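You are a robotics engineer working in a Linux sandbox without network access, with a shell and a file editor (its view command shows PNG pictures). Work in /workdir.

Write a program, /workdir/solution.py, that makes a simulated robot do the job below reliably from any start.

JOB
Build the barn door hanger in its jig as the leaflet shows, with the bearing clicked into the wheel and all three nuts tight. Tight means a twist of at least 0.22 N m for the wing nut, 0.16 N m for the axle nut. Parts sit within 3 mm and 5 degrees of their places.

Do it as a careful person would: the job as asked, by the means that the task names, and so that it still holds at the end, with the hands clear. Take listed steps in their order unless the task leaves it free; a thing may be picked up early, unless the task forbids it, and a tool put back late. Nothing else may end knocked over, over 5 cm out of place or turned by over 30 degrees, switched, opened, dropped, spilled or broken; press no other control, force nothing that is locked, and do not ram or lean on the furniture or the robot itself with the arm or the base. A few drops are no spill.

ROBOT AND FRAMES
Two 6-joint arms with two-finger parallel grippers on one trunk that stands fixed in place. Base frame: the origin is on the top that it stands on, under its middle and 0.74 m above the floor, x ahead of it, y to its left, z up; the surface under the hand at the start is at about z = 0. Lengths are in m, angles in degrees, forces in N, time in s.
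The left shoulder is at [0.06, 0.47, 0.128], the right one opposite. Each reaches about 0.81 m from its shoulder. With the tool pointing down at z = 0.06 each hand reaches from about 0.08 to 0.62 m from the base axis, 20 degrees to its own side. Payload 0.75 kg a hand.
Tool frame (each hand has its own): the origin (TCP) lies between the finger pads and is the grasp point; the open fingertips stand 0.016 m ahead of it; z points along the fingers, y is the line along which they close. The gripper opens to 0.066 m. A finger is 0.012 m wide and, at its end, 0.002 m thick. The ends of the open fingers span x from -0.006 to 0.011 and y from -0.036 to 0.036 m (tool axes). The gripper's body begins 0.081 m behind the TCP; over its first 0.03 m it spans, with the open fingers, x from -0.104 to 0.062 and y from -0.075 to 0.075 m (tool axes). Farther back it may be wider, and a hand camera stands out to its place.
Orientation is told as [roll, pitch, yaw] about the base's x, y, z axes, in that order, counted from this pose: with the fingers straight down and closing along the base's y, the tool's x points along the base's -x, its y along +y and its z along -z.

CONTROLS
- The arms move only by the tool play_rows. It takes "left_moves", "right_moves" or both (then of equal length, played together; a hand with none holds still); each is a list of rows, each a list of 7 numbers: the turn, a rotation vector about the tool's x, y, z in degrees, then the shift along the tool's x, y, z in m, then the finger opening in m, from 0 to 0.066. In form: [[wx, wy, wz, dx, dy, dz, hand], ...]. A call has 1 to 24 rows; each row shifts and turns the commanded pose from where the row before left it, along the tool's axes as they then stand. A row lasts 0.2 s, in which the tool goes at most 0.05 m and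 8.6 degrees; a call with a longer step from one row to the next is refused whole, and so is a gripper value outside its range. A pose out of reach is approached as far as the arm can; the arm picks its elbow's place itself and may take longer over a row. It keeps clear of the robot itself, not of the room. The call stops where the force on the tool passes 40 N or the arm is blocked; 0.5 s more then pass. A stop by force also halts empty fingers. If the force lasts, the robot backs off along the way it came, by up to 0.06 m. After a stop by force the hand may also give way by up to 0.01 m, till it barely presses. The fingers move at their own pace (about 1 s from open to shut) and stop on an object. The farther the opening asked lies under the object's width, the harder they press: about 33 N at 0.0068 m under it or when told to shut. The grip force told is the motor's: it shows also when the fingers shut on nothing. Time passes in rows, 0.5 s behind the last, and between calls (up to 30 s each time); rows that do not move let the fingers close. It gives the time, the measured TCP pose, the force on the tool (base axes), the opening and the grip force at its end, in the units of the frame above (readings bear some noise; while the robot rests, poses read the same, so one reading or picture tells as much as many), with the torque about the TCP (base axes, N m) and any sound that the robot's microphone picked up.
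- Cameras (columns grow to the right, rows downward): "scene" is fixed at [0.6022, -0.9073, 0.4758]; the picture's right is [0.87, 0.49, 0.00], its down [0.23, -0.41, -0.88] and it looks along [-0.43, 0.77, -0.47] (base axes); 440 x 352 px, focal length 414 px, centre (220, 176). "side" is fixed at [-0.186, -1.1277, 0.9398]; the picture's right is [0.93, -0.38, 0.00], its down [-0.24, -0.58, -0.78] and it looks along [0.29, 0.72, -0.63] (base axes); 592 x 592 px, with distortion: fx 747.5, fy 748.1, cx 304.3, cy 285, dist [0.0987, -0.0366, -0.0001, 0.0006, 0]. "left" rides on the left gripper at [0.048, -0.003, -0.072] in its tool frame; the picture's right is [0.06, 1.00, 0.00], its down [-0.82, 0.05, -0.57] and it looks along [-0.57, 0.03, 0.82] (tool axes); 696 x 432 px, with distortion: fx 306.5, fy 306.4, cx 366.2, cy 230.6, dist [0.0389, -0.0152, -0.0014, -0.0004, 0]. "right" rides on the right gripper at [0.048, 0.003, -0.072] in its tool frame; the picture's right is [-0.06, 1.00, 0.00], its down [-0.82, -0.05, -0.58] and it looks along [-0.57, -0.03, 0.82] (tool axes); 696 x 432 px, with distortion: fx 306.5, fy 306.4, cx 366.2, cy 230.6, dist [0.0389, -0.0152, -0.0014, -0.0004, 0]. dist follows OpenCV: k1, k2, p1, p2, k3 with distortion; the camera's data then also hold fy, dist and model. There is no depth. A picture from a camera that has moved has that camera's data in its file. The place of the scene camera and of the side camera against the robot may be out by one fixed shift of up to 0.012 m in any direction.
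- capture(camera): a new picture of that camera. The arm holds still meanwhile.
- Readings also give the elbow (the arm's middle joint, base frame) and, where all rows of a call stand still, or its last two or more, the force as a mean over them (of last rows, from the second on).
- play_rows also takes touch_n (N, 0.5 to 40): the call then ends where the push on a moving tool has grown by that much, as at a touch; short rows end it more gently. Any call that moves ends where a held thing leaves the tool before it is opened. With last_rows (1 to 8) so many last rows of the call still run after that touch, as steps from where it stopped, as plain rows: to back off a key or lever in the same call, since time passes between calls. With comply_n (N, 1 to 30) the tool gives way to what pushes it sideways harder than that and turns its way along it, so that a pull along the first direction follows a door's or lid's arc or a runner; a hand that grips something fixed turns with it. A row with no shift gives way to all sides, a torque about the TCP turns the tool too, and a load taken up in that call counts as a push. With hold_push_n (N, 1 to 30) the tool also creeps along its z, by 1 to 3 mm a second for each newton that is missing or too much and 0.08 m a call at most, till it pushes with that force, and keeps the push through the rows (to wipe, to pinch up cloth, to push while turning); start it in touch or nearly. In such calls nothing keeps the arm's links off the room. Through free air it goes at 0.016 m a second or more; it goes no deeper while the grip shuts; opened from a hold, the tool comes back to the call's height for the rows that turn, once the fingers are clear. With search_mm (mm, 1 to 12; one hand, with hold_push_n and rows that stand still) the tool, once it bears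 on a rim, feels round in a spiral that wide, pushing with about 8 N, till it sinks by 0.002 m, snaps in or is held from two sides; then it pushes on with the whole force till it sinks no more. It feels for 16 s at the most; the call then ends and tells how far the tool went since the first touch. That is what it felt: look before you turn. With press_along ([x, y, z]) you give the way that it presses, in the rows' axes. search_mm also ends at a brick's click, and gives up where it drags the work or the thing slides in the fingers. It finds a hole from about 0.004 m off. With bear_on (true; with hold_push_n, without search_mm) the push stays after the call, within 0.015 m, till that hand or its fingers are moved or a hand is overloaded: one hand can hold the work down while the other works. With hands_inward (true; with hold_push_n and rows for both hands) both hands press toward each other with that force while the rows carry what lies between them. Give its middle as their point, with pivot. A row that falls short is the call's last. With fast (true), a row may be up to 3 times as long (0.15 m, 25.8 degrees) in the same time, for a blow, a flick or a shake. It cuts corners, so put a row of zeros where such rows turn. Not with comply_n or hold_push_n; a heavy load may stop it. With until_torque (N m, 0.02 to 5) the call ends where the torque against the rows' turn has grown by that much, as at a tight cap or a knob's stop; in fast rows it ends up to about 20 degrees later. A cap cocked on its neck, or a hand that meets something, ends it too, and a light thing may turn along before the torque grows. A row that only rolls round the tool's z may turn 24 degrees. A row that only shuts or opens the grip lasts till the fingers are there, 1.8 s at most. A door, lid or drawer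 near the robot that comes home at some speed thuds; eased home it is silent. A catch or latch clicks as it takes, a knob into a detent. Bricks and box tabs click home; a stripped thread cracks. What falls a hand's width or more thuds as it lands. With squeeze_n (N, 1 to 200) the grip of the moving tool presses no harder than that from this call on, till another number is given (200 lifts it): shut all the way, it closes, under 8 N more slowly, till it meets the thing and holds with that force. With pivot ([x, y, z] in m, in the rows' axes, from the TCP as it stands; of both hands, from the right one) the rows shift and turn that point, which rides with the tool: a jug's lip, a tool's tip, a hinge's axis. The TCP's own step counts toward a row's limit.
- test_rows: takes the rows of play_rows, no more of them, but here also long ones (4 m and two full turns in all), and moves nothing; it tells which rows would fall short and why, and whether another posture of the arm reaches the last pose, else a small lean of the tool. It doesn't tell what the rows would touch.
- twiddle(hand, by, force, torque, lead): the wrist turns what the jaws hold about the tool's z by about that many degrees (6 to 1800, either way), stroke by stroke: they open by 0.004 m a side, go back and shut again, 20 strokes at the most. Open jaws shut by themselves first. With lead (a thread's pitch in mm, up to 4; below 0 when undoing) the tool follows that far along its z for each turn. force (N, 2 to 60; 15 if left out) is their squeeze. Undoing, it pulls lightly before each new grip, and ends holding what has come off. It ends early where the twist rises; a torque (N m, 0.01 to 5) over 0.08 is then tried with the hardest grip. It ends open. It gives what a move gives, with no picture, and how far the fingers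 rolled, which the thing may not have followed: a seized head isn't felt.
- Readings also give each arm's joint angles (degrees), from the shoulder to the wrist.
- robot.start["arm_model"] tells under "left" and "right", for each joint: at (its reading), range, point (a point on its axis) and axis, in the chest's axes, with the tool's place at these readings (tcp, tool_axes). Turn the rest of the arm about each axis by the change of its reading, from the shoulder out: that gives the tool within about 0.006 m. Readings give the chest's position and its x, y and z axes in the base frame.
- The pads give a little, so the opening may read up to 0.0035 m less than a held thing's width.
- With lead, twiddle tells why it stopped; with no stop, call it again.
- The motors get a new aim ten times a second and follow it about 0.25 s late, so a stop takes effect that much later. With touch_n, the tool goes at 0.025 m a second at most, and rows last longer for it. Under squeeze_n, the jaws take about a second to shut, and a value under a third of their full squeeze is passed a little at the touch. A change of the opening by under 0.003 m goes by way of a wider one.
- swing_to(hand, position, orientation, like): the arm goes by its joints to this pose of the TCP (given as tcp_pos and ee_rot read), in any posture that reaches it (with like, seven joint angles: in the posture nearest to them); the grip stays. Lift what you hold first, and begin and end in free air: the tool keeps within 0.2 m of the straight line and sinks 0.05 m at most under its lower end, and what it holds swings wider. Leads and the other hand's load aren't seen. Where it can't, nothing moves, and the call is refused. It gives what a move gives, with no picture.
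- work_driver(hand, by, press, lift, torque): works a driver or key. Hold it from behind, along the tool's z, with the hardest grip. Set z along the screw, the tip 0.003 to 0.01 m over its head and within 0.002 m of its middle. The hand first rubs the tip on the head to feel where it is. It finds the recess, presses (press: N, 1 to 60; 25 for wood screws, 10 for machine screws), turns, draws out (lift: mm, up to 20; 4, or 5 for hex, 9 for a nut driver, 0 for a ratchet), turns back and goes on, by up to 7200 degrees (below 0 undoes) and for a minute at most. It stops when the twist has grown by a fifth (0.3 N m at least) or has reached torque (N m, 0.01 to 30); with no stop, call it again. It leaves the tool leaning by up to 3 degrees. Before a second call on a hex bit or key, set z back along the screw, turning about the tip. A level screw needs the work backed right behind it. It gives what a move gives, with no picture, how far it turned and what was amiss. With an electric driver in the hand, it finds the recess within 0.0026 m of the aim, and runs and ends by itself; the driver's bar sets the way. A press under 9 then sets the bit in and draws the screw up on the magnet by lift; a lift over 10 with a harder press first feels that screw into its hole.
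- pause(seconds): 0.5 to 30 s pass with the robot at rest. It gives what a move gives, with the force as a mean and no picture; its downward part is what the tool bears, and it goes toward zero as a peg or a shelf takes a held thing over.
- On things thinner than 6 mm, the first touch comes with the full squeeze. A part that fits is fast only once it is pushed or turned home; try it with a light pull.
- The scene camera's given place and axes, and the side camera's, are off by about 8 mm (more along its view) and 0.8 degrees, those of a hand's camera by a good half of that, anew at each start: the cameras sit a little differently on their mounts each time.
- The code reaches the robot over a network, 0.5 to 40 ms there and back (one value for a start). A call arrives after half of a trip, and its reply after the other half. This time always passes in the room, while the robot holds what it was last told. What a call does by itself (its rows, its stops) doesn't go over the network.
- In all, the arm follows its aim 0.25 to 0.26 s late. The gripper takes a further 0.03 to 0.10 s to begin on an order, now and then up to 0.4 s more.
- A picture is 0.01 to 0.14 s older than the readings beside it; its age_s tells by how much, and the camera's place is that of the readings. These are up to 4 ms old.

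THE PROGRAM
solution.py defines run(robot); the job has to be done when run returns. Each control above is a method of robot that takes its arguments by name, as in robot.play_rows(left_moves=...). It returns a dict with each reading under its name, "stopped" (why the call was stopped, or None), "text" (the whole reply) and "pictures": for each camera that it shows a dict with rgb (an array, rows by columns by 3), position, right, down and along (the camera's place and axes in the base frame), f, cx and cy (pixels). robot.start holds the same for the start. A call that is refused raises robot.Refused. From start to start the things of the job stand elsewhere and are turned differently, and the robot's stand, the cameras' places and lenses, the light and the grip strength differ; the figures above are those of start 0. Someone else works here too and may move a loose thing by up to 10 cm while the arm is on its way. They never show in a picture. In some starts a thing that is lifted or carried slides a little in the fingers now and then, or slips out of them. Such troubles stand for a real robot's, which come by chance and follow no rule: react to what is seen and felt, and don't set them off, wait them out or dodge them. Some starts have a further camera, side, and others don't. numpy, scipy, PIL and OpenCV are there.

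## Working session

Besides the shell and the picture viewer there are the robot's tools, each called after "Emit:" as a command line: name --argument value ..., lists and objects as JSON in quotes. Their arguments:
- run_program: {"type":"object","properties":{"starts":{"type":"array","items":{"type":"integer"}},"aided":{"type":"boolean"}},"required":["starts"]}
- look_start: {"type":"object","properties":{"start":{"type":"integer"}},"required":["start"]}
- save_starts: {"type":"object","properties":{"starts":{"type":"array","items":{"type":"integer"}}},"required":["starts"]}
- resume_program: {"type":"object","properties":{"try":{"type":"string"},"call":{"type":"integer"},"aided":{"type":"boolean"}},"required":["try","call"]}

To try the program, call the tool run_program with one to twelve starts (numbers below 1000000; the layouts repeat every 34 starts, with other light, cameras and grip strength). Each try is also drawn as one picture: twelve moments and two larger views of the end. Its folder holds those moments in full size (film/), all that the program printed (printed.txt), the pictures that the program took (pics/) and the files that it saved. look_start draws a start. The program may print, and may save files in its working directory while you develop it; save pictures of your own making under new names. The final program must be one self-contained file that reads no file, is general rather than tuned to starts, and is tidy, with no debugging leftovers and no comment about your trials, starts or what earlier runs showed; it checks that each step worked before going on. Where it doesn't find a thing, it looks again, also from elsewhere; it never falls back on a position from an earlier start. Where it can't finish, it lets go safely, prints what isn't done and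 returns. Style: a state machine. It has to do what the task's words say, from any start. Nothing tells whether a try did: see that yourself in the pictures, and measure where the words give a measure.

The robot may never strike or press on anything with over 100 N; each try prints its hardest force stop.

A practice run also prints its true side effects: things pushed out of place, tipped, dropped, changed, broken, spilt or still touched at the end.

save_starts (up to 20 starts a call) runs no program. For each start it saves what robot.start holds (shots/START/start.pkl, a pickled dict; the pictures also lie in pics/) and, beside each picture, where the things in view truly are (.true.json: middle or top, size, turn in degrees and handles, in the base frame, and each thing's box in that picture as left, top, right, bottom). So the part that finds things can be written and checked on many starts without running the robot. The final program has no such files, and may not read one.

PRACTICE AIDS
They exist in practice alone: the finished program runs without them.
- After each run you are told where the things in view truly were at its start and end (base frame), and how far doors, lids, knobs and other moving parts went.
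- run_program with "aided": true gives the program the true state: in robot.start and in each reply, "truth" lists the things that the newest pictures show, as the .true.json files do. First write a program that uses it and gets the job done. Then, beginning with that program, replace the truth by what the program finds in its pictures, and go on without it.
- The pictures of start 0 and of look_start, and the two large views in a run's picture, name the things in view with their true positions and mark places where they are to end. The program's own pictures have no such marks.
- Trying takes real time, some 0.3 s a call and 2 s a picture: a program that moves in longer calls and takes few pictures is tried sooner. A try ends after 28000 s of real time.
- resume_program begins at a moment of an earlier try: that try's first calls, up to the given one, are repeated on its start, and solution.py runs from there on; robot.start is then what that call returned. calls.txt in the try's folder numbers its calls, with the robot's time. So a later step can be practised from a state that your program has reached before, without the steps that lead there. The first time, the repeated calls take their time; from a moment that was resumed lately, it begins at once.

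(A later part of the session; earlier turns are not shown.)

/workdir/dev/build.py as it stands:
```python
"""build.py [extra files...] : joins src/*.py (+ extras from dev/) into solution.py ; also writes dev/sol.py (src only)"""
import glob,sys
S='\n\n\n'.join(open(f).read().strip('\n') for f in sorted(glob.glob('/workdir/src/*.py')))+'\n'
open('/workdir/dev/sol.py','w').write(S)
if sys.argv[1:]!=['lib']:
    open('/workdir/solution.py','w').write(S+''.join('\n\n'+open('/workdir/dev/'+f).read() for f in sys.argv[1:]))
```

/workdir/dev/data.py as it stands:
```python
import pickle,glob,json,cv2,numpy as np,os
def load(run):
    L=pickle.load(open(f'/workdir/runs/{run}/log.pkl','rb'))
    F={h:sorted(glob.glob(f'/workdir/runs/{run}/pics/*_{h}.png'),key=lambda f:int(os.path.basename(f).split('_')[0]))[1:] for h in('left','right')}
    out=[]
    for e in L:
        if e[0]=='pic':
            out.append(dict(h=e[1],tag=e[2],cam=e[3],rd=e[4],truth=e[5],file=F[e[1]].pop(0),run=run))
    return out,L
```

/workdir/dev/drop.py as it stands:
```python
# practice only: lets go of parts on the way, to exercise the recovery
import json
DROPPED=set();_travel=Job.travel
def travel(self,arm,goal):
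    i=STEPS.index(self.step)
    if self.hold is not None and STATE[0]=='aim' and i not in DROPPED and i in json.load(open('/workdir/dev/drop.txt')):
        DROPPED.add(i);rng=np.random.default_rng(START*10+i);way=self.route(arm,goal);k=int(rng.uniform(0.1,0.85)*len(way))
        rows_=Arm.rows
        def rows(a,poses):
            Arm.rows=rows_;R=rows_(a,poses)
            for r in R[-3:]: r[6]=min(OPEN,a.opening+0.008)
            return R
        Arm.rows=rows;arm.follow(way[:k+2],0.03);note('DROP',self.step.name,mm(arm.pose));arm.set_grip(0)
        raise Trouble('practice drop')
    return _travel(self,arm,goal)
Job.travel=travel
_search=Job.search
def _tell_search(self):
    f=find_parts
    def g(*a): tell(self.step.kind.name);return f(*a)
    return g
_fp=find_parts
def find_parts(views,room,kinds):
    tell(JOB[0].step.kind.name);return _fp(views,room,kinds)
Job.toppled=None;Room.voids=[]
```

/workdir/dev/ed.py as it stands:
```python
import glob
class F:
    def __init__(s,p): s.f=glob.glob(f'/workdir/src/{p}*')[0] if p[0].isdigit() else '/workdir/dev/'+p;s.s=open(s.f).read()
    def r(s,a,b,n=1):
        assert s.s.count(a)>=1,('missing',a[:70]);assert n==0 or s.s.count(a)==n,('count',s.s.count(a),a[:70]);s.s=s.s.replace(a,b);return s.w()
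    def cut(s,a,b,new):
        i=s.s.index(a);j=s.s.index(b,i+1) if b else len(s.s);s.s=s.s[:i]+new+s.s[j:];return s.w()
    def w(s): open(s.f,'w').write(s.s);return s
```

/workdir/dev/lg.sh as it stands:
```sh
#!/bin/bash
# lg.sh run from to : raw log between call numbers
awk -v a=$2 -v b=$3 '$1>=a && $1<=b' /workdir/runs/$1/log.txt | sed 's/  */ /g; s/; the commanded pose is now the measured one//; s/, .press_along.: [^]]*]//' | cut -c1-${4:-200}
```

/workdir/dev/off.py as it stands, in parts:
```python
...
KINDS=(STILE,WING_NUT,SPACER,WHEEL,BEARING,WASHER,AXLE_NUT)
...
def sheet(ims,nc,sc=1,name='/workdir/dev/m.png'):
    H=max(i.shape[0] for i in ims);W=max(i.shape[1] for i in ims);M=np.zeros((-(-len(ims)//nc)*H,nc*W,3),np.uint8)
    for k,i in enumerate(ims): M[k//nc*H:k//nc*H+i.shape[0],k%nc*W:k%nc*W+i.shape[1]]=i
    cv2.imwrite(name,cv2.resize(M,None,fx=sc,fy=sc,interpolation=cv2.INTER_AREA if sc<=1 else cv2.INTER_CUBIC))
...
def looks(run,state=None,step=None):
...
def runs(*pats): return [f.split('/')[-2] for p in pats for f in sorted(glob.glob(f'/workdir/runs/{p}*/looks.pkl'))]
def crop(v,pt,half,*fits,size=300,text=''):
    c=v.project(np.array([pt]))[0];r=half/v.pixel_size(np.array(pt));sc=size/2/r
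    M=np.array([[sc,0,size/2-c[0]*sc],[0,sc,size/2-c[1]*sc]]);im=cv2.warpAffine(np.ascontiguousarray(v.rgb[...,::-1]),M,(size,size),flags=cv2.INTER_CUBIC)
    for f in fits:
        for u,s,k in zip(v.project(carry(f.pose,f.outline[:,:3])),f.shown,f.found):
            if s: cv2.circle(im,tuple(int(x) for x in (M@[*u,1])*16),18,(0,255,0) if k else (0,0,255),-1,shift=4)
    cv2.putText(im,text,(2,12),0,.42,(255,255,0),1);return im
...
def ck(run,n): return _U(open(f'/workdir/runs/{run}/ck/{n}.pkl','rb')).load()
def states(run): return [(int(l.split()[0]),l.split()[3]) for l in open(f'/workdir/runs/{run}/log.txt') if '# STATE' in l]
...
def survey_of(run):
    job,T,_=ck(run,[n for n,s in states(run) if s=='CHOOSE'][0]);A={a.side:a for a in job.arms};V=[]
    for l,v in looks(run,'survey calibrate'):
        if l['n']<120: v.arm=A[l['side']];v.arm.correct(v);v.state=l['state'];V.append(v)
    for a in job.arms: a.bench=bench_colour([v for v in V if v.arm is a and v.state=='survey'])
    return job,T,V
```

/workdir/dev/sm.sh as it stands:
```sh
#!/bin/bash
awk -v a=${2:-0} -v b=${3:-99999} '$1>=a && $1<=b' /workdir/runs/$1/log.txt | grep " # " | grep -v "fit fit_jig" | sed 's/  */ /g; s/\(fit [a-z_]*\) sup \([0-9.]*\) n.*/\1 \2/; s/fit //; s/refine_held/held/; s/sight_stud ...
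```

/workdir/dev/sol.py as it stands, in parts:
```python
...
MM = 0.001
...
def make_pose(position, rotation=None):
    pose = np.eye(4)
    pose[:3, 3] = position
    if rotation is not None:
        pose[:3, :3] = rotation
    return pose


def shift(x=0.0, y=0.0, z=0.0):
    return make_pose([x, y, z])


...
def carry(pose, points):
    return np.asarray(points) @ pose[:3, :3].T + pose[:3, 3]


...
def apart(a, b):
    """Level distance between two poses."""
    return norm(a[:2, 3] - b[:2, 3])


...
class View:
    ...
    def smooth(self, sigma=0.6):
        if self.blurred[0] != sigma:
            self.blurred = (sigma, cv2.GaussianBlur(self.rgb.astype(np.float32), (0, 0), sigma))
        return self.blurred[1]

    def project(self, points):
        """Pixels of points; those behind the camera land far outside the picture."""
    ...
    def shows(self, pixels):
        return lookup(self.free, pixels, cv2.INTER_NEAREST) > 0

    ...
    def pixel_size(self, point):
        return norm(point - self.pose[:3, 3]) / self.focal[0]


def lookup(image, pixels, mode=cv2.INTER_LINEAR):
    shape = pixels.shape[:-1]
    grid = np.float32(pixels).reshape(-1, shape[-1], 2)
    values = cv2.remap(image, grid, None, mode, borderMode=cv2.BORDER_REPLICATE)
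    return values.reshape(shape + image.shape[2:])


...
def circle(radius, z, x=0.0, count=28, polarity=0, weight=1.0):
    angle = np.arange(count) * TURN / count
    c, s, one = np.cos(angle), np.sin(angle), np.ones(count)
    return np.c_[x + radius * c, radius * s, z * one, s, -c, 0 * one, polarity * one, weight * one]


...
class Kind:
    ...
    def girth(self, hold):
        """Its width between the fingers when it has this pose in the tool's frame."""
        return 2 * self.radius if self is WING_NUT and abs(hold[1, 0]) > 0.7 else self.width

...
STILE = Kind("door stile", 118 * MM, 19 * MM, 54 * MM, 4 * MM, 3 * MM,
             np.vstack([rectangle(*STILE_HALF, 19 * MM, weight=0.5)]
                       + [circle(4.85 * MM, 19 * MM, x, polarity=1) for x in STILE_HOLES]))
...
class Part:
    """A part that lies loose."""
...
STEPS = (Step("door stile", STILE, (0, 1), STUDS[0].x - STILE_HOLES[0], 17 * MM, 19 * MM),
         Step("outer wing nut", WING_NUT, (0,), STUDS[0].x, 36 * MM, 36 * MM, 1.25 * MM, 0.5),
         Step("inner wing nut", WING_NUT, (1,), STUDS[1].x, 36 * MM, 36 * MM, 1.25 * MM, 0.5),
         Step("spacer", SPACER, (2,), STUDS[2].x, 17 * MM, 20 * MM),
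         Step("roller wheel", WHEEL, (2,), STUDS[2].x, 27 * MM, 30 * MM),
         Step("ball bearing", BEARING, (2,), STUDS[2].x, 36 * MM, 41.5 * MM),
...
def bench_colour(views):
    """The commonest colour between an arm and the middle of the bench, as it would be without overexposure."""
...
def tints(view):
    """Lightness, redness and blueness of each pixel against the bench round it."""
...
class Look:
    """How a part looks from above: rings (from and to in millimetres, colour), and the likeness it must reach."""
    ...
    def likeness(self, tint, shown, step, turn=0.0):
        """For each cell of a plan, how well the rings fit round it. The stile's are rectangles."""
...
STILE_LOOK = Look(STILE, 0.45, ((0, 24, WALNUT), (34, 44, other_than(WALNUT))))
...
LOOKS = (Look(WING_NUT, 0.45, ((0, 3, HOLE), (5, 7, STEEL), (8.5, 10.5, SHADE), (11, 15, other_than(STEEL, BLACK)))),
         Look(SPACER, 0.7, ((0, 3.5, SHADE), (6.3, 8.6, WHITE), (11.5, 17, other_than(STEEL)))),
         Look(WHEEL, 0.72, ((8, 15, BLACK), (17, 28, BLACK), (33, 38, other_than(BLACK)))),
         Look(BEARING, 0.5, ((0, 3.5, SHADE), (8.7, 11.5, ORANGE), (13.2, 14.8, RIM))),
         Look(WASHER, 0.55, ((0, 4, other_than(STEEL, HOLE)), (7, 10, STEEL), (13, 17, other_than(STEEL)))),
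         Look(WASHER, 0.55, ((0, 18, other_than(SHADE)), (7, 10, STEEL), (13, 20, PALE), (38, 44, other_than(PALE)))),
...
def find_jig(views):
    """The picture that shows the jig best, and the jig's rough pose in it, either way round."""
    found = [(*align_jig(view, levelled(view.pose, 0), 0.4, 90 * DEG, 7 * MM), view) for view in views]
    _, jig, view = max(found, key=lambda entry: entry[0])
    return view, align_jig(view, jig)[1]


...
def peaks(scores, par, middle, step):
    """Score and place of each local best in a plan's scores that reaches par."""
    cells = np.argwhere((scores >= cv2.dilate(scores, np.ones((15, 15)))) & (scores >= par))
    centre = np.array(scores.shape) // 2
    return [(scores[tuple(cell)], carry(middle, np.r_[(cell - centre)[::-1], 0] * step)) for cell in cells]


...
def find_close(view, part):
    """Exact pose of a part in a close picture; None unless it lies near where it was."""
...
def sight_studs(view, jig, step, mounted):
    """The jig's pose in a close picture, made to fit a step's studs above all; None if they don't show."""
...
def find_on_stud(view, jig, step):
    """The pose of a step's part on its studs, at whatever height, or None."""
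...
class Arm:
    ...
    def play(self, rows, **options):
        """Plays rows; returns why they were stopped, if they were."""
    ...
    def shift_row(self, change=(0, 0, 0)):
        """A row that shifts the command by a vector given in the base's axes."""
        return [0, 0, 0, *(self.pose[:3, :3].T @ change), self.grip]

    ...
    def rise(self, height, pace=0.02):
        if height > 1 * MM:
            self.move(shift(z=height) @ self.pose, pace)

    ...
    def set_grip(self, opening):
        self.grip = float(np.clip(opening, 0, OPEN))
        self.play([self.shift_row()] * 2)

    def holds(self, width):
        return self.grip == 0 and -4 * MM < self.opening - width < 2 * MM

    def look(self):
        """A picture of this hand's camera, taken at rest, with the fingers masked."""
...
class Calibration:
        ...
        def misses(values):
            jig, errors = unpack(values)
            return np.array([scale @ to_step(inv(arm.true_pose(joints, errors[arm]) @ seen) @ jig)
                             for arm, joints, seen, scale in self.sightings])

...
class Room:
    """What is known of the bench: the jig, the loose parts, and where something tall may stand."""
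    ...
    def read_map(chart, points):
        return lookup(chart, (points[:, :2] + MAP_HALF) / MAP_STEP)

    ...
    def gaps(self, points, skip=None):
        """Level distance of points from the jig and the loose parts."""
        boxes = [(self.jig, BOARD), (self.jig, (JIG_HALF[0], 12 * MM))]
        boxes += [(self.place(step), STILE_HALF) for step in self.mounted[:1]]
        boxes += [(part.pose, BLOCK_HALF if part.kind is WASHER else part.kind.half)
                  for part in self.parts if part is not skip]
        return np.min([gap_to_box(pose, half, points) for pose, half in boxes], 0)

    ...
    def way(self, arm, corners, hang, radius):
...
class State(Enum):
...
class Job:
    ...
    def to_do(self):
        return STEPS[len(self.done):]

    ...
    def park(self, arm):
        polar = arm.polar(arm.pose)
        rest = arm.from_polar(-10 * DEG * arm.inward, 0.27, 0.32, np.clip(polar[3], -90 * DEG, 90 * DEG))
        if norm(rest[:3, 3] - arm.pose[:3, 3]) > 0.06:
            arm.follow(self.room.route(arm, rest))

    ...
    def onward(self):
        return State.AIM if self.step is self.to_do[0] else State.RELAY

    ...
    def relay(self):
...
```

```bash
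cd /workdir; python3 dev/rep.py 043; grep "# parts" runs/043_start259/log.txt | cut -c1-260; dev/sm.sh 043_start259 340 600 | cut -c1-200; cd dev; cat > t28.py <<'E'
from off import *
run=sys.argv[1];kind=[k for k in KINDS if k.name.startswith(sys.argv[2])][0];pt=np.array([float(sys.argv[3]),float(sys.argv[4]),kind.face])
ims=[]
for l,v in looks(run):
    if l['state'] in('survey','search','approach') and v.shows(v.project(pt[None]))[0] and v.pixel_size(pt)<1.7e-3:
        mid=make_pose(pt);step=1.5*MM if l['state']!='approach' else .7*MM
        plan=v.plan(mid,.04,.04,step,tints(v));L=[k for k in LOOKS if k.kind is kind][0];S=L.likeness(*plan,step);c=np.unravel_index(S.argmax(),S.shape)
        parts=[Look(kind,0,(r,)).likeness(*plan,step)[c] for r in L.rings]
        p=carry(mid,np.r_[(np.array(c)-np.array(S.shape)//2)[::-1],0]*step)
        ring=lambda r:v.project(circle(r*MM,0)[:,:3]+p)
        print(l['n'],l['side'][0],l['state'][:4],'%.2f'%S.max(),np.array(parts),lookup(tints(v),ring(7.4)).mean(0),lookup(v.smooth(),ring(7.4)).mean(0).round(),v.arm.bench.round())
        ims.append(crop(v,p,.04,size=170,text=f"{l['n']} {S.max():.2f}"))
sheet(ims[:16],8)
E
python3 t28.py 043_start259 spacer .285 -.248 | head -24
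```

```text
252 cal 2.28 Fz 18.0 CLICK:ball | 
253 cal 2.37 Fz 15.0 CLICK:ball | seek:axle@539
255 cal 1.49 Fz 16.0 CLICK:ball | RELAY:door@109 APPRO:door@120 AIM:door@135 RELAY:inner@275 APPRO:inner@288 APPRO:inner@293 AIM:inner@309 RECOV:ball@484 SEARC:ball@487 APPRO:ball@492
256 cal 1.84 Fz 16.0 CLICK:ball | RELAY:inner@247 APPRO:inner@258 AIM:inner@271 seek:space@383
257 cal 1.7 Fz 20.0 CLICK:ball | seek:outer@173 RELAY:inner@253 APPRO:inner@263 AIM:inner@279 seek:space@382 seek:ball@449
258 cal 1.94 Fz 18.0 CLICK:ball | 
259 cal 2.03 Fz 11.0 INSERT:outer | RECOV:door@106 SEARC:door@109 APPRO:door@114 seek:door@143 SURVE:space@407 SURVE:space@463 SURVE:space@519
260 cal 1.93 Fz 20.0 INSERT:inner | RECOV:outer@162 SEARC:outer@165 SEARC:outer@175 APPRO:outer@194 RELAY:inner@310 APPRO:inner@327 AIM:inner@346 seek:axle@625
261 cal 1.81 Fz 18.0 CLICK:ball | 
262 cal 2.07 Fz 16.0 CLICK:ball | 
263 cal 1.89 Fz 15.0 CLICK:ball | 
264 cal 1.63 Fz 17.0 INSERT:rolle | SEARC:outer@134 APPRO:outer@140 OOR:space@341 OOR:space@342 OOR:space@343 OOR:space@346 OOR:space@347 OOR:space@352 OOR:space@353 OOR:space@354 OOR:space@355 OOR:space@357 OOR:space@358 OOR:space@359
92 # parts door stile[355. 126.   0.] roller wheel[338. -60.   0.] axle nut[ 362. -192.    0.] ball bearing[ 319. -523.    0.] washer[ 202. -423.   13.] wing nut[220. 322.   0.] wing nut[284. 276.   0.]
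113 # parts roller wheel[338. -60.   0.] axle nut[ 362. -192.    0.] ball bearing[ 319. -523.    0.] washer[ 202. -423.   13.] wing nut[220. 322.   0.] wing nut[284. 276.   0.] door stile[351. 130.   0.]
407 # parts ball bearing[ 319. -522.    0.] axle nut[ 363. -193.    0.] roller wheel[338. -61.   0.] washer[ 202. -422.   13.]
463 # parts roller wheel[336. -59.   0.] ball bearing[ 320. -523.    0.] axle nut[ 363. -193.    0.] washer[ 202. -422.   13.]
519 # parts ball bearing[ 320. -523.    0.] roller wheel[339. -60.   0.] axle nut[ 362. -193.    0.] washer[ 201. -422.   13.]
575 # parts roller wheel[338. -60.   0.] axle nut[ 363. -192.    0.] ball bearing[ 320. -522.    0.] washer[ 201. -422.   13.]

343 TIGHTEN 
344 RELEASE 
346 CHECK ss 0.80; ss 0.38; fit_on_stud 0.57; height 36.6;
349 CHOOSE plan left cost 0.31 [ -75.49 559.26 72.26 -139.99 -0.38 -0.46] stroke 220;
351 SURVEY 
407 TAKE_STOCK parts ball bearing[ 319. -522. 0.] axle nut[ 363. -193. 0.] roller wheel[338. -61. 0.] washer[ 202. -422. 13.];
407 CHOOSE plan left cost 0.31 [ -75.49 559.26 72.26 -139.99 -0.38 -0.46] stroke 220;
407 SURVEY 
463 TAKE_STOCK parts roller wheel[336. -59. 0.] ball bearing[ 320. -523. 0.] axle nut[ 363. -193. 0.] washer[ 202. -422. 13.];
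463 CHOOSE plan left cost 0.31 [ -75.49 559.26 72.26 -139.99 -0.38 -0.46] stroke 220;
463 SURVEY 
519 TAKE_STOCK parts ball bearing[ 320. -523. 0.] roller wheel[339. -60. 0.] axle nut[ 362. -193. 0.] washer[ 201. -422. 13.];
519 CHOOSE plan left cost 0.31 [ -75.49 559.26 72.26 -139.99 -0.38 -0.46] stroke 220;
519 SURVEY 
575 TAKE_STOCK parts roller wheel[338. -60. 0.] axle nut[ 363. -192. 0.] ball bearing[ 320. -522. 0.] washer[ 201. -422. 13.];
575 CHOOSE plan left cost 0.31 [ -75.49 559.26 72.26 -139.99 -0.38 -0.46] stroke 220;
575 FINISH 

45 r surv 0.60 [1.   0.61 1.  ] [ 0.22 -0.05  0.15] [242. 244. 244.] [217. 208. 178.]
48 r surv 0.58 [1.   0.58 1.  ] [ 0.22 -0.04  0.16] [253. 253. 253.] [217. 208. 178.]
395 r surv 0.64 [1.   0.64 1.  ] [ 0.23 -0.04  0.16] [253. 254. 254.] [217. 208. 178.]
398 r surv 0.65 [1.   0.65 1.  ] [ 0.26 -0.04  0.16] [252. 253. 252.] [217. 208. 178.]
451 r surv 0.56 [1.   0.56 1.  ] [ 0.22 -0.04  0.15] [249. 250. 249.] [217. 208. 178.]
454 r surv 0.58 [1.   0.58 1.  ] [ 0.18 -0.04  0.15] [253. 254. 253.] [217. 208. 178.]
507 r surv 0.62 [1.   0.62 1.  ] [ 0.26 -0.04  0.16] [249. 250. 249.] [217. 208. 178.]
563 r surv 0.64 [1.   0.64 1.  ] [ 0.28 -0.04  0.16] [252. 254. 253.] [217. 208. 178.]
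566 r surv 0.60 [1.  0.6 1. ] [ 0.22 -0.04  0.16] [252. 253. 252.] [217. 208. 178.]
```

View /workdir/dev/m.png

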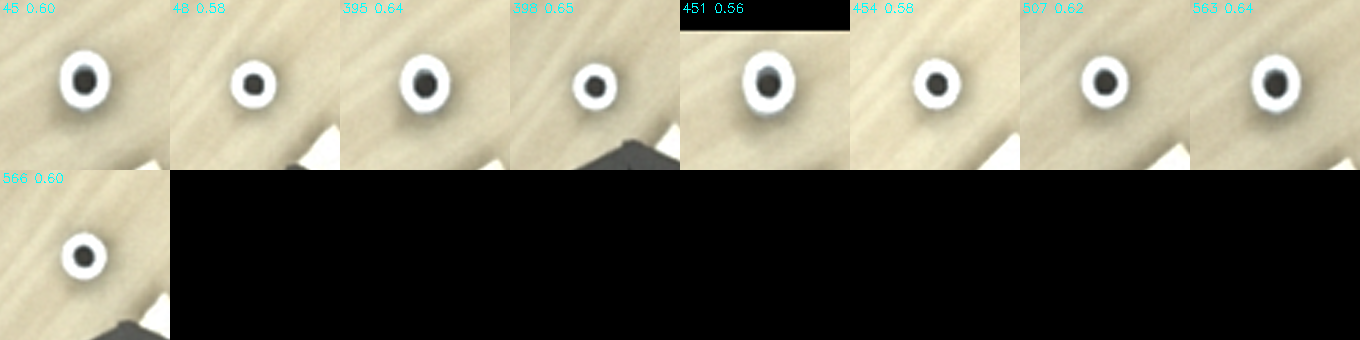

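```bash
cd /workdir/dev && cat > t29.py <<'E'
from off import *
B=[]
for r in runs('026','027','029','031','032','041','042','043'):
    L=pickle.load(open(f'/workdir/runs/{r}/looks.pkl','rb'));D={}
    for l in L:
        if l['bench'] is not None: D[l['side']]=l['bench']
    B+=[(r,s,b) for s,b in D.items()]
A=np.array([b for _,_,b in B]);X=np.c_[A[:,1],np.log(A[:,0]/A[:,1]),np.log(A[:,2]/A[:,1])]
print(len(A));print(np.percentile(X,[0,2,10,50,90,98,100],axis=0).T);print(X.std(0),np.corrcoef(X.T))
for k in range(3):
    o=np.argsort(X[:,k]);print([(B[i][0],B[i][1][0]) for i in [*o[:2],*o[-2:]]])
E
python3 t29.py; nproc; cd ..; dev/lg.sh 043_start264 337 362 150 | sed "s/hand out of reach, approached as far as the arm can//"; dev/sm.sh 043_start260 148 215 | cut -c1-220
```

```text
140
[[126.74 133.69 142.57 168.72 191.61 208.87 217.54]
 [ -0.01   0.04   0.09   0.13   0.18   0.21   0.22]
 [ -0.32  -0.26  -0.24  -0.2   -0.15  -0.13  -0.09]]
[19.38  0.04  0.04] [[ 1.   -0.11  0.17]
 [-0.11  1.   -0.67]
 [ 0.17 -0.67  1.  ]]
[('026_start109', 'r'), ('031_start155', 'r'), ('032_start216', 'r'), ('031_start157', 'r')]
[('031_start180', 'r'), ('031_start187', 'l'), ('029_start152', 'l'), ('029_start138', 'l')]
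[('029_start138', 'l'), ('029_start138', 'r'), ('031_start180', 'r'), ('031_start187', 'l')]
2
337 457s l move<take<grasp 1 | -80.9 354.6 34.1 | 2.5 -2.4 -81.3 |F -1 -0 4 |T -0.08 |g 31.0 0 
338 458s l nudge<settle<take 1 | -85.0 351.7 34.4 | 3.2 -2.1 -81.2 |F 4 3 0 |T -0.09 |g 31.0 0 
339 458s l nudge<settle<take 1 | -86.4 350.7 35.9 | 3.2 -2.1 -81.2 |F 5 2 -0 |T -0.08 |g 31.0 0 
340 459s l nudge<sink<take 1 | -87.0 350.2 25.9 | 2.6 -2.4 -81.2 |F -2 -0 3 |T 0.03 |g 31.0 0 
341 460s l nudge<sink<take 1 | -86.9 350.2 25.5 | 2.6 -2.4 -81.2 |F -1 -1 3 |T 0.02 |g 31.0 0 {'left hand out of reach, approached as far as the arm c
342 460s l nudge<sink<take 1 | -86.8 350.3 25.4 | 2.6 -2.4 -81.2 |F -0 0 4 |T -0.01 |g 31.0 0 {'left hand out of reach, approached as far as the arm c
343 461s l nudge<sink<take 1 | -86.6 350.4 25.4 | 2.6 -2.4 -81.2 |F -1 -0 4 |T -0.01 |g 31.0 0 {'left hand out of reach, approached as far as the arm 
344 462s l nudge<sink<take 1 | -86.4 350.1 25.1 | 2.6 -2.4 -81.2 |F -1 -0 4 |T -0.01 |g 31.0 0 
345 462s l nudge<sink<take 1 | -86.3 350.2 25.0 | 2.6 -2.4 -81.2 |F -1 1 3 |T -0.02 |g 31.0 0 
346 463s l nudge<sink<take 1 | -86.2 350.2 24.9 | 2.7 -2.4 -81.2 |F 0 0 5 |T 0.01 |g 31.0 0 {'left 
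347 464s l nudge<sink<take 1 | -86.2 350.2 24.9 | 2.7 -2.4 -81.2 |F -0 1 4 |T 0.01 |g 31.0 0 {'left hand out of reach, approached as far as the arm ca
348 465s l nudge<sink<take 1 | -86.1 350.3 24.8 | 2.7 -2.4 -81.2 |F -0 -0 4 |T 0.02 |g 31.0 0 
349 465s l nudge<sink<take 1 | -86.0 350.3 24.8 | 2.7 -2.3 -81.2 |F -0 0 3 |T 0.00 |g 31.0 0 
350 466s l nudge<sink<take 1 | -85.9 350.4 24.7 | 2.7 -2.3 -81.2 |F -0 -1 3 |T 0.02 |g 31.0 0 
351 467s l nudge<sink<take 1 | -85.9 350.6 25.0 | 2.7 -2.3 -81.2 |F -0 1 4 |T 0.01 |g 31.0 0 
352 468s l nudge<sink<take 1 | -85.9 350.6 25.0 | 2.7 -2.3 -81.2 |F -0 -0 2 |T 0.02 |g 31.0 0 {'left hand out of reach, approached as far as the arm c
353 468s l nudge<sink<take 1 | -85.8 350.7 24.9 | 2.7 -2.3 -81.2 |F -0 1 4 |T 0.04 |g 31.0 0 {'left hand out of reach, approached as far as the arm ca
354 469s l nudge<sink<take 1 | -85.7 350.7 24.9 | 2.8 -2.3 -81.2 |F -0 0 2 |T 0.06 |g 31.0 0 {'left hand out of reach, approached as far as the arm ca
355 470s l nudge<sink<take 1 | -85.7 350.7 24.9 | 2.8 -2.3 -81.2 |F -1 0 3 |T 0.00 |g 31.0 0 {'left hand out of reach, approached as far as the arm ca
356 470s l nudge<sink<take 1 | -85.6 350.7 24.8 | 2.8 -2.3 -81.2 |F -0 1 3 |T -0.03 |g 31.0 0 
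357 471s l nudge<sink<take 1 | -85.5 350.8 24.8 | 2.8 -2.3 -81.2 |F -0 1 2 |T 0.02 |g 31.0 0 {'left hand out of reach, approached as far as the arm ca
358 472s l nudge<sink<take 1 | -85.5 350.8 24.7 | 2.8 -2.3 -81.2 |F 1 1 2 |T 0.01 |g 31.0 0 {'left 
359 473s l nudge<sink<take 1 | -85.4 350.8 24.7 | 2.8 -2.3 -81.2 |F 0 1 2 |T 0.00 |g 31.0 0 {'left 
360 473s l nudge<sink<take 1 | -85.4 350.8 24.7 | 2.8 -2.3 -81.2 |F 0 0 2 |T 0.00 |g 31.0 0 {'left 
361 474s l nudge<sink<take 1 | -85.2 350.7 24.5 | 2.8 -2.3 -81.2 |F 0 1 2 |T 0.01 |g 31.0 0 
362 475s l nudge<sink<take 1 | -85.2 350.8 24.5 | 2.8 -2.3 -81.2 |F -0 2 2 |T 0.00 |g 31.0 0 
 EXC Trouble('the wing nut has slipped');
162 RECOVER 
165 SEARCH fit_toppled 0.39; fit_toppled 0.91; fit_toppled 0.21; fit_toppled 0.39; fit_toppled 0.34; fit_toppled 0.27; fit_toppled 0.23; parts roller wheel[ 341. -267. 0.] ball bearing[ 269. -439. 0.] spacer[ 387. -213. 
171 CHOOSE plan right cost 0.30 [ 73.57 564.26 19. -1.82 0. 0. ];
171 PICK_TOPPLED fit_toppled 0.35; fit_toppled 0.18; fit_toppled 0.36; fit_toppled 0.39; fit_toppled 0.32; fit_toppled 0.25; fit_toppled 0.38; fit_toppled 0.43; plan right cost 0.30 [ 73.57 564.26 19. -1.82 0. 0. ];
175 SEARCH fit_toppled 0.39; fit_toppled 0.27; fit_toppled 0.21; fit_toppled 0.16; fit_toppled 0.21; fit_toppled 0.25; fit_toppled 0.34; fit_toppled 0.38; parts roller wheel[ 341. -267. 0.] ball bearing[ 269. -439. 0.] s
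191 CHOOSE plan right cost 0.30 [ 73.17 564.49 19. 9.17 0. 0. ];
194 APPROACH refine 0.54;
199 GRASP held 0.61; hold [ 3.24 -0.02 20.02] under 33.8 yaw 180.0;
212 AIM 
```

```bash
cd /workdir/dev && cat > t30.py <<'E'
from off import *
import sol
run='043_start260';job,T,_=ck(run,165);ims=[]
for l,v in looks(run):
    if 150<l['n']<200:
        ims.append(crop(v,[.217,.073,.01],.06,size=240,text=f"{l['n']} {l['state']}"))
sheet(ims,6)
E
python3 t30.py; ../dev/lg.sh 043_start260 158 171 150
```

```text
158 194s r nudge<sink<take 1 | 213.9 76.5 20.2 | -0.6 -0.2 75.5 |F 2 8 2 |T 0.00 |g 29.1 0 
159 195s r set_grip<close_on<take 2 | 213.6 74.4 19.9 | -0.7 0.4 75.5 |F -5 -19 1 |T -0.04 |g 13.3 32 
160 196s r move<grasp 2 | 213.8 74.5 51.0 | -0.6 0.7 75.5 |F -1 -1 -5 |T -0.07 |g 9.9 33 
161 197s r look<look<measure_hold 1 | 213.8 74.5 51.4 | -0.6 0.7 75.5 |F -0 1 -5 |T -0.07 |g 9.6 33 
162 # EXC Trouble('the wing nut has slipped')
162 # STATE RECOVER outer wing nut cpu 25
163 197s r recover 1 | 213.5 74.5 51.7 | -0.6 0.6 75.5 |F -0 1 -4 |T -0.05 |g 9.6 32 
164 198s r set_grip<recover 2 | 214.0 74.9 53.5 | -0.6 0.5 75.5 |F -2 -2 -4 |T -0.07 |g 22.6 0 
165 200s r move<rise<recover 4 | 213.3 74.5 92.4 | -0.5 0.8 75.4 |F -5 -20 -4 |T -0.02 |g 22.6 0 
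165 # STATE SEARCH outer wing nut cpu 25
166 205s r park<use<first_allowed 24 | 345.8 -452.9 281.3 | -0.9 -0.8 5.1 |F -1 1 -6 |T 0.07 |g 22.6 0 
167 207s r park<use<first_allowed 5 | 329.5 -514.2 323.6 | -0.9 -1.2 -7.8 |F -1 -0 -6 |T 0.08 |g 22.6 0 
168 allows<first_allowed<look_at test_rows every row is in reach
169 211s l travel<look_at<search 19 | 203.7 126.9 258.1 | -1.5 0.9 -67.8 |F -4 9 -5 |T -0.11 |g 65.8 0 
170 212s l look<look<look_at 1 | 203.7 126.8 258.1 | -1.5 0.8 -67.8 |F -3 8 -4 |T -0.14 |g 65.8 0 
171 # fit fit_toppled sup 0.39 n 56 [ 2.16 -0.65 0.52 0.36 0.79 2.93]
171 # fit fit_toppled sup 0.91 n 56 [ 0.2 1.25 0.13 6.31 0.13 -1.77]
171 # fit fit_toppled sup 0.21 n 56 [-0.33 -0.16 -0.04 -0.5 1.83 1.37]
171 # fit fit_toppled sup 0.39 n 56 [ 0.46 -0.48 -0.42 1.31 -1.27 2.73]
171 # fit fit_toppled sup 0.34 n 56 [-0.02 0.11 0.08 -0.51 0.19 -0.16]
171 # fit fit_toppled sup 0.27 n 56 [ 0.25 -0.5 -0.37 0.08 -0.64 1.32]
171 # fit fit_toppled sup 0.23 n 56 [-0.34 0.3 0.04 1.26 -0.74 2.04]
171 # parts roller wheel[ 341. -267. 0.] ball bearing[ 269. -439. 0.] spacer[ 387. -213. 0.] washer[ 365. -448. 13.] axle nut[ 521. -396. 0.] wing nut
171 # STATE CHOOSE outer wing nut cpu 27
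171 # plan right cost 0.30 [ 73.57 564.26 19. -1.82 0. 0. ] stroke 0
171 # STATE PICK_TOPPLED outer wing nut cpu 27
```

View /workdir/dev/m.png

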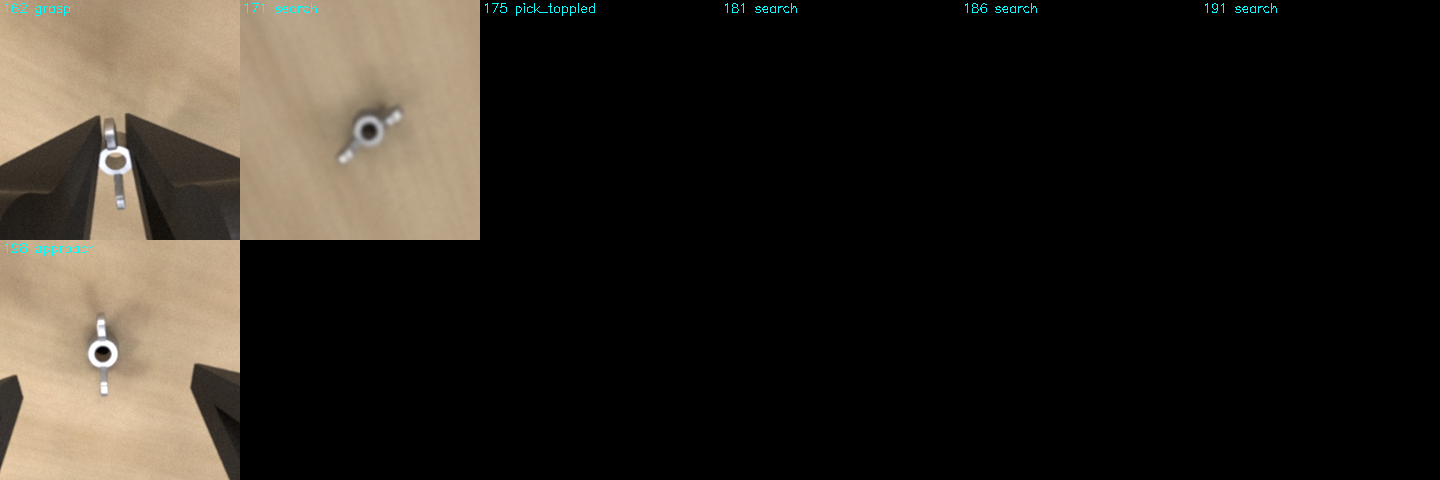

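```bash
cd /workdir/dev && cat > t30.py <<'E'
from off import *
run='043_start260';job,T,_=ck(run,171);ims=[];print(job.toppled[:3,3],job.room.read_map(job.room.bare,job.toppled[None,:3,3]),job.room.read_map(job.room.open,job.toppled[None,:3,3]))
for l,v in looks(run):
    if l['n'] in(171,175):
        ims.append(crop(v,job.toppled[:3,3],.08,size=300,text=f"{l['n']} {l['state']}"))
sheet(ims,2)
E
python3 t30.py
```

```text
[ 0.49 -0.07  0.  ] [0.] [0.]
```

View /workdir/dev/m.png

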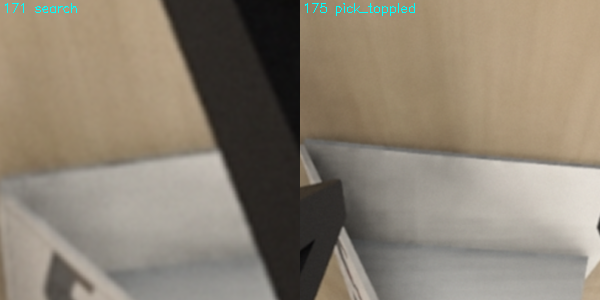

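```bash
cd /workdir/dev && cat > e5.py <<'E'
from ed import F
f=F('40')
f.r('''    blue = colour[..., 2:]
    guess = np.where(blue > 249, 1.25 * bench.mean(), (blue < 1.12 * bench[2]) * blue * bench / bench[2])
    return np.where(colour > 249, np.maximum(colour, guess), colour)''','''    blue, grey = colour[..., 2:], bench * np.float32([0.88, 1, 1.22])
    white = grey * np.maximum((colour / grey).max(-1, keepdims=True), 1.25)
    wood = (blue < 1.12 * bench[2]) * blue * bench / bench[2]
    return np.where(colour > 249, np.maximum(colour, np.where(blue > 249, white, wood)), colour)''')
f.r('''            if room.gaps(point) > 0 and room.read_map(room.bare, point[None]) > -0.015:''','''            if (room.gaps(point) > 0 and room.read_map(room.bare, point[None]) > -0.015
                    and room.read_map(room.open, point[None]) > 0.02):''')
f.r('''               for score, point in peaks(STILE_LOOK.likeness(*plan, step, turn), STILE_LOOK.par, middle, step)]''',
'''               for score, point in peaks(STILE_LOOK.likeness(*plan, step, turn), par, middle, step)]''')
f.r('''    middle, step = shift(z=STILE.height), 6 * MM
''','''    middle, step, par = shift(z=STILE.height), 6 * MM, room.rigour * STILE_LOOK.par
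''')
f.r('''peaks(look.likeness(*plan, step), look.par, middle, step)''','''peaks(look.likeness(*plan, step), room.rigour * look.par, middle, step)''')
f.r('''def find_close(view, part):''','''def find_close(view, part, rigour):''')
f.r('''0.85 * look.par''','''0.85 * rigour * look.par''')
f=F('60')
f.r('''        self.phantoms = []''','''        self.rigour = 1.0       # share of the usual likeness that is asked of a part
        self.phantoms = []''')
f=F('70')
f.r('''find_close(arm.look(), part)''','''find_close(arm.look(), part, self.room.rigour)''')
f.r('''        if not choices:
            self.park(self.arm)
''','''        if not choices:
            self.room.rigour *= 0.8
            self.park(self.arm)
''')
f.r('''        self.room.phantoms.clear()
        self.room.misses.clear()
''','''        self.room.rigour, self.room.phantoms, self.room.misses = 1.0, [], []
''')
f.r('''    def holding(self):
        return self.hold is not None and self.arm.holds(self.step.kind.girth(self.hold))
''','''    def loaded(self):
        """Whether the part is still between the fingers in any way."""
        return self.hold is not None and self.arm.grip == 0 and self.arm.opening > 1 * MM

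    def holding(self):
        """Whether they have it as it was taken."""
        return self.loaded() and self.arm.holds(self.step.kind.girth(self.hold))
''')
f.r('''        if self.holding():
            arm.rise(20 * MM)
            return self.onward()
''','''        if self.loaded():
            arm.rise(20 * MM)
            return self.onward()
''')
f.r('''        return State.AIM if self.step is self.to_do[0] else State.RELAY''','''        return State.AIM if self.step is self.to_do[0] and self.holding() else State.RELAY''')
f.r('''                elif self.holding():
                    self.relay()''','''                elif self.loaded():
                    self.relay()''')
f.r('''        arm = self.arm
        arm.play([arm.shift_row()])
        if self.on_stud:''','''        arm = self.arm
        arm.set_grip(arm.grip)
        if self.on_stud:''')
F('50').r("return self.grip == 0 and -4 * MM <","return -4 * MM <")
F('off.py').r("Room.voids=[]","Room.voids=[];Room.rigour=1")
F('drop.py').r("Room.voids=[]","Room.voids=[];Room.rigour=1")
E
python3 e5.py && python3 lint.py; grep -h -A3 "held thing left" ../runs/0{26,27,29,31,42}*/log.txt | grep recover | cut -c1-130; grep -h -B1 -A2 "has slipped" ../runs/04[23]*/log.txt | grep -v STATE | cut -c1-130
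cat > t31.py <<'E'
# colour stress test
from off import *
from multiprocessing import Pool
cv2.setNumThreads(1)
CH=[(-.02,-.08),(.24,-.33),(.02,-.2),(.2,-.15)]
def recolour(v,g): v.rgb=np.uint8(np.clip(np.where((v.rgb>252)&(g.mean()>1),255,v.rgb*g),0,255));v.tints=None;v.blurred=(None,None)
def one(a):
    run,k=a;G=(228,120)[k%2];ch=CH[k//2%4];target=G*np.exp([ch[0],0,ch[1]])
    n=[n for n,s in states(run) if s=='APPROACH'][0];ref=ck(run,n)[0].room.parts
    job,T,V=survey_of(run);V=[v for v in V if v.state=='survey'];g={a.side:target/a.bench for a in job.arms};out=[]
    for v in V: recolour(v,g[v.arm.side])
    for a in job.arms: a.bench=bench_colour([v for v in V if v.arm is a])
    B={a.side:a.bench for a in job.arms}
    if max(abs(np.log(b/target)).max() for b in B.values())>.05 or np.isnan(list(B.values())).any(): out.append(f'BENCH{B}')
    if 's' in sys.argv[1]:
        v,j=find_jig(V)
        if apart(j,job.room.jig)>.02: out.append('JIG')
        P=find_parts(V,job.room,[s.kind for s in STEPS])
        out+=['miss '+r.kind.name for r in ref if not any(p.kind is r.kind and apart(p.pose,r.pose)<.012 for p in P)]
        out+=['extra '+p.kind.name for p in P if not any(p.kind is r.kind and apart(p.pose,r.pose)<.012 for r in ref)]
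    S=states(run)
    for l,v in looks(run,'approach check'):
        step=STEPS[l['step']]
        def f():
            if l['state']=='approach': return find_close(v,Part(step.kind,l['part']),1)
            j=sight_studs(v,l['jig'],step,list(STEPS[:l['step']+1]));return find_on_stud(v,l['jig'] if j is None else j,step)
        a=f();nxt=[s for n,s in S if n>=l['n']][0]
        if (a is None)!=(nxt=='SEARCH'): out.append(f"PLAIN {l['state']} {step.name}@{l['n']}")
        recolour(v,g[l['side']]);v.arm.bench=B[l['side']];b=f()
        if (a is None)!=(b is None) or a is not None and norm(a[:3,3]-b[:3,3])>.002: out.append(f"{l['state']} {step.name}@{l['n']} {'None' if b is None else 'new' if a is None else np.round((a-b)[:3,3]*1e3)}")
    if out: print(run,k,G,ch,out,flush=True)
if __name__=='__main__':
    R=runs(*sys.argv[3:])
    with Pool(2) as p: p.map(one,[(r,i+int(sys.argv[2])) for i,r in enumerate(R)],1)
E
export OMP_NUM_THREADS=1 OPENBLAS_NUM_THREADS=1; time python3 t31.py s 0 031 042 043
```

```text
unused global run
undefined set()
105 137s l recover 1 | 452.4 279.3 60.1 | -1.6 -2.1 -83.1 |F -4 2 -1 |T -0.03 |g 0.0 26  
106 138s l set_grip<recover 2 | 452.9 279.1 60.1 | -1.4 -2.2 -83.1 |F 2 -1 0 |T -0.02 |g 12.0 0  
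427 553s r recover 1 | 274.5 -90.7 80.6 | 1.7 2.1 60.5 |F -6 -10 -1 |T 0.01 |g 0.0 24  
428 555s r set_grip<recover 2 | 274.8 -90.8 80.6 | 1.6 2.1 60.6 |F 0 0 -0 |T 0.03 |g 12.0 0  
506 592s r recover 1 | 267.7 -233.0 83.8 | -1.2 1.7 75.4 |F -2 -1 2 |T 0.10 |g 0.0 16  
507 593s r set_grip<recover 2 | 267.7 -233.3 83.4 | -1.1 1.9 75.4 |F -3 -3 1 |T 0.14 |g 13.0 0  
534 596s r recover 1 | 360.2 -250.4 58.6 | 2.8 -2.7 32.3 |F 0 -0 -0 |T 0.00 |g 0.0 23  
384 498s r recover 1 | 171.8 -167.5 94.9 | -2.1 0.4 71.7 |F 2 8 0 |T -0.13 |g 0.0 19  
385 500s r set_grip<recover 2 | 172.0 -167.3 94.9 | -2.1 0.3 71.7 |F 1 1 1 |T 0.05 |g 13.0 0  
515 591s r recover 1 | 345.8 -336.9 57.1 | -1.6 0.8 75.8 |F 2 0 0 |T 0.01 |g 0.0 24  
528 611s r recover 1 | 195.9 -238.5 71.4 | 0.7 -1.1 117.3 |F 1 2 1 |T 0.14 |g 0.0 25  
529 612s r set_grip<recover 2 | 196.0 -238.5 70.3 | 0.5 -1.1 117.2 |F 4 5 -1 |T 0.09 |g 13.0 0  
110 138s r recover 1 | 76.8 -228.6 57.1 | -1.6 1.1 88.3 |F 0 -2 2 |T 0.03 |g 0.0 20  
513 590s r look<look<measure_hold 1 | 345.8 -336.9 57.2 | -1.6 0.8 75.8 |F 2 0 0 |T 0.04 |g 0.0 24  {'stopped': 'stopped in row 1 
514 # EXC Trouble('the axle nut has slipped')
515 591s r recover 1 | 345.8 -336.9 57.1 | -1.6 0.8 75.8 |F 2 0 0 |T 0.01 |g 0.0 24  
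--
108 137s r look<look<measure_hold 1 | 75.9 -228.4 57.0 | -1.3 1.1 88.2 |F -2 2 1 |T -0.09 |g 0.0 20  {'stopped': 'stopped in row 1
109 # EXC Trouble('the door stile has slipped')
110 138s r recover 1 | 76.8 -228.6 57.1 | -1.6 1.1 88.3 |F 0 -2 2 |T 0.03 |g 0.0 20  
--
483 619s r look<look<measure_hold 1 | 236.5 -544.3 59.5 | 2.9 -0.3 -34.0 |F 2 -1 -1 |T 0.01 |g 0.0 26  {'stopped': 'stopped in row
484 # EXC Trouble('the ball bearing has slipped')
485 620s r recover 1 | 236.5 -544.2 59.5 | 2.9 -0.3 -34.0 |F 2 -2 -1 |T 0.02 |g 0.0 26  
--
105 130s l look<look<measure_hold 1 | 343.1 122.0 62.5 | 3.7 -0.9 163.0 |F 1 -2 2 |T 0.00 |g 0.0 24  {'stopped': 'stopped in row 1
106 # EXC Trouble('the door stile has slipped')
107 131s l recover 1 | 343.1 122.0 62.5 | 3.7 -0.9 163.0 |F 1 -1 1 |T 0.01 |g 0.0 24  
--
161 197s r look<look<measure_hold 1 | 213.8 74.5 51.4 | -0.6 0.7 75.5 |F -0 1 -5 |T -0.07 |g 9.6 33  
162 # EXC Trouble('the wing nut has slipped')
163 197s r recover 1 | 213.5 74.5 51.7 | -0.6 0.6 75.5 |F -0 1 -4 |T -0.05 |g 9.6 32  
031_start157 2 228 (0.24, -0.33) ['PLAIN check door stile@147', 'approach door stile@156 None', 'approach ball bearing@536 None', 'check ball bearing@569 [ 0.  0. -2.]']
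031_start166 6 228 (0.2, -0.15) ['check outer wing nut@219 [ 3.  2. -3.]', 'approach ball bearing@405 None']
031_start180 8 228 (-0.02, -0.08) ['PLAIN approach spacer@331']
031_start187 10 228 (0.24, -0.33) ['miss ball bearing', 'check ball bearing@514 None']
042_start241 12 228 (0.02, -0.2) ['approach washer@501 [-3. -1. 13.]']
042_start243 14 228 (0.2, -0.15) ['check outer wing nut@224 [ 1. -1. -2.]']
042_start247 18 228 (0.24, -0.33) ['miss ball bearing']
042_start249 20 228 (0.02, -0.2) ['check outer wing nut@228 [ 1. -0. -2.]']
042_start251 22 228 (0.2, -0.15) ['miss ball bearing', 'check door stile@155 None', 'check inner wing nut@368 [-1.  3. -6.]', 'approach washer@514 None']
043_start255 26 228 (0.24, -0.33) ['miss ball bearing', 'miss washer', 'extra washer', 'check spacer@429 [ 1.  1. -2.]', 'approach ball bearing@473 None', 'approach ball bearing@495 None', 'check ball bearing@528 None']
043_start259 30 228 (0.2, -0.15) ['extra spacer', 'check outer wing nut@244 [ 1. -1. -2.]', 'check inner wing nut@349 [ 1.  0. -2.]']
043_start260 31 120 (0.2, -0.15) ['check inner wing nut@419 [ 0. -1.  2.]']
043_start261 32 228 (-0.02, -0.08) ['miss washer', 'extra washer']
043_start263 34 228 (0.24, -0.33) ['miss ball bearing', 'approach ball bearing@431 None']
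real	6m54.603s
user	13m29.856s
sys	0m7.054s
```

```bash
cd /workdir; ls; wc -l src/*; cat dev/build.py; python3 dev/lint.py
```

```text
dev
pics
runs
shots
solution.py
src
start0
   18 src/00_head.py
  120 src/10_geometry.py
  177 src/20_vision.py
  277 src/30_things.py
  289 src/40_finding.py
  268 src/50_arm.py
  301 src/60_room.py
  557 src/70_job.py
 2007 total
"""build.py [extra files...] : joins src/*.py (+ extras from dev/) into solution.py ; also writes dev/sol.py (src only)"""
import glob,sys
S='\n\n\n'.join(open(f).read().strip('\n') for f in sorted(glob.glob('/workdir/src/*.py')))+'\n'
open('/workdir/dev/sol.py','w').write(S)
if sys.argv[1:]!=['lib']:
    open('/workdir/solution.py','w').write(S+''.join('\n\n'+open('/workdir/dev/'+f).read() for f in sys.argv[1:]))
unused global run
undefined set()
```

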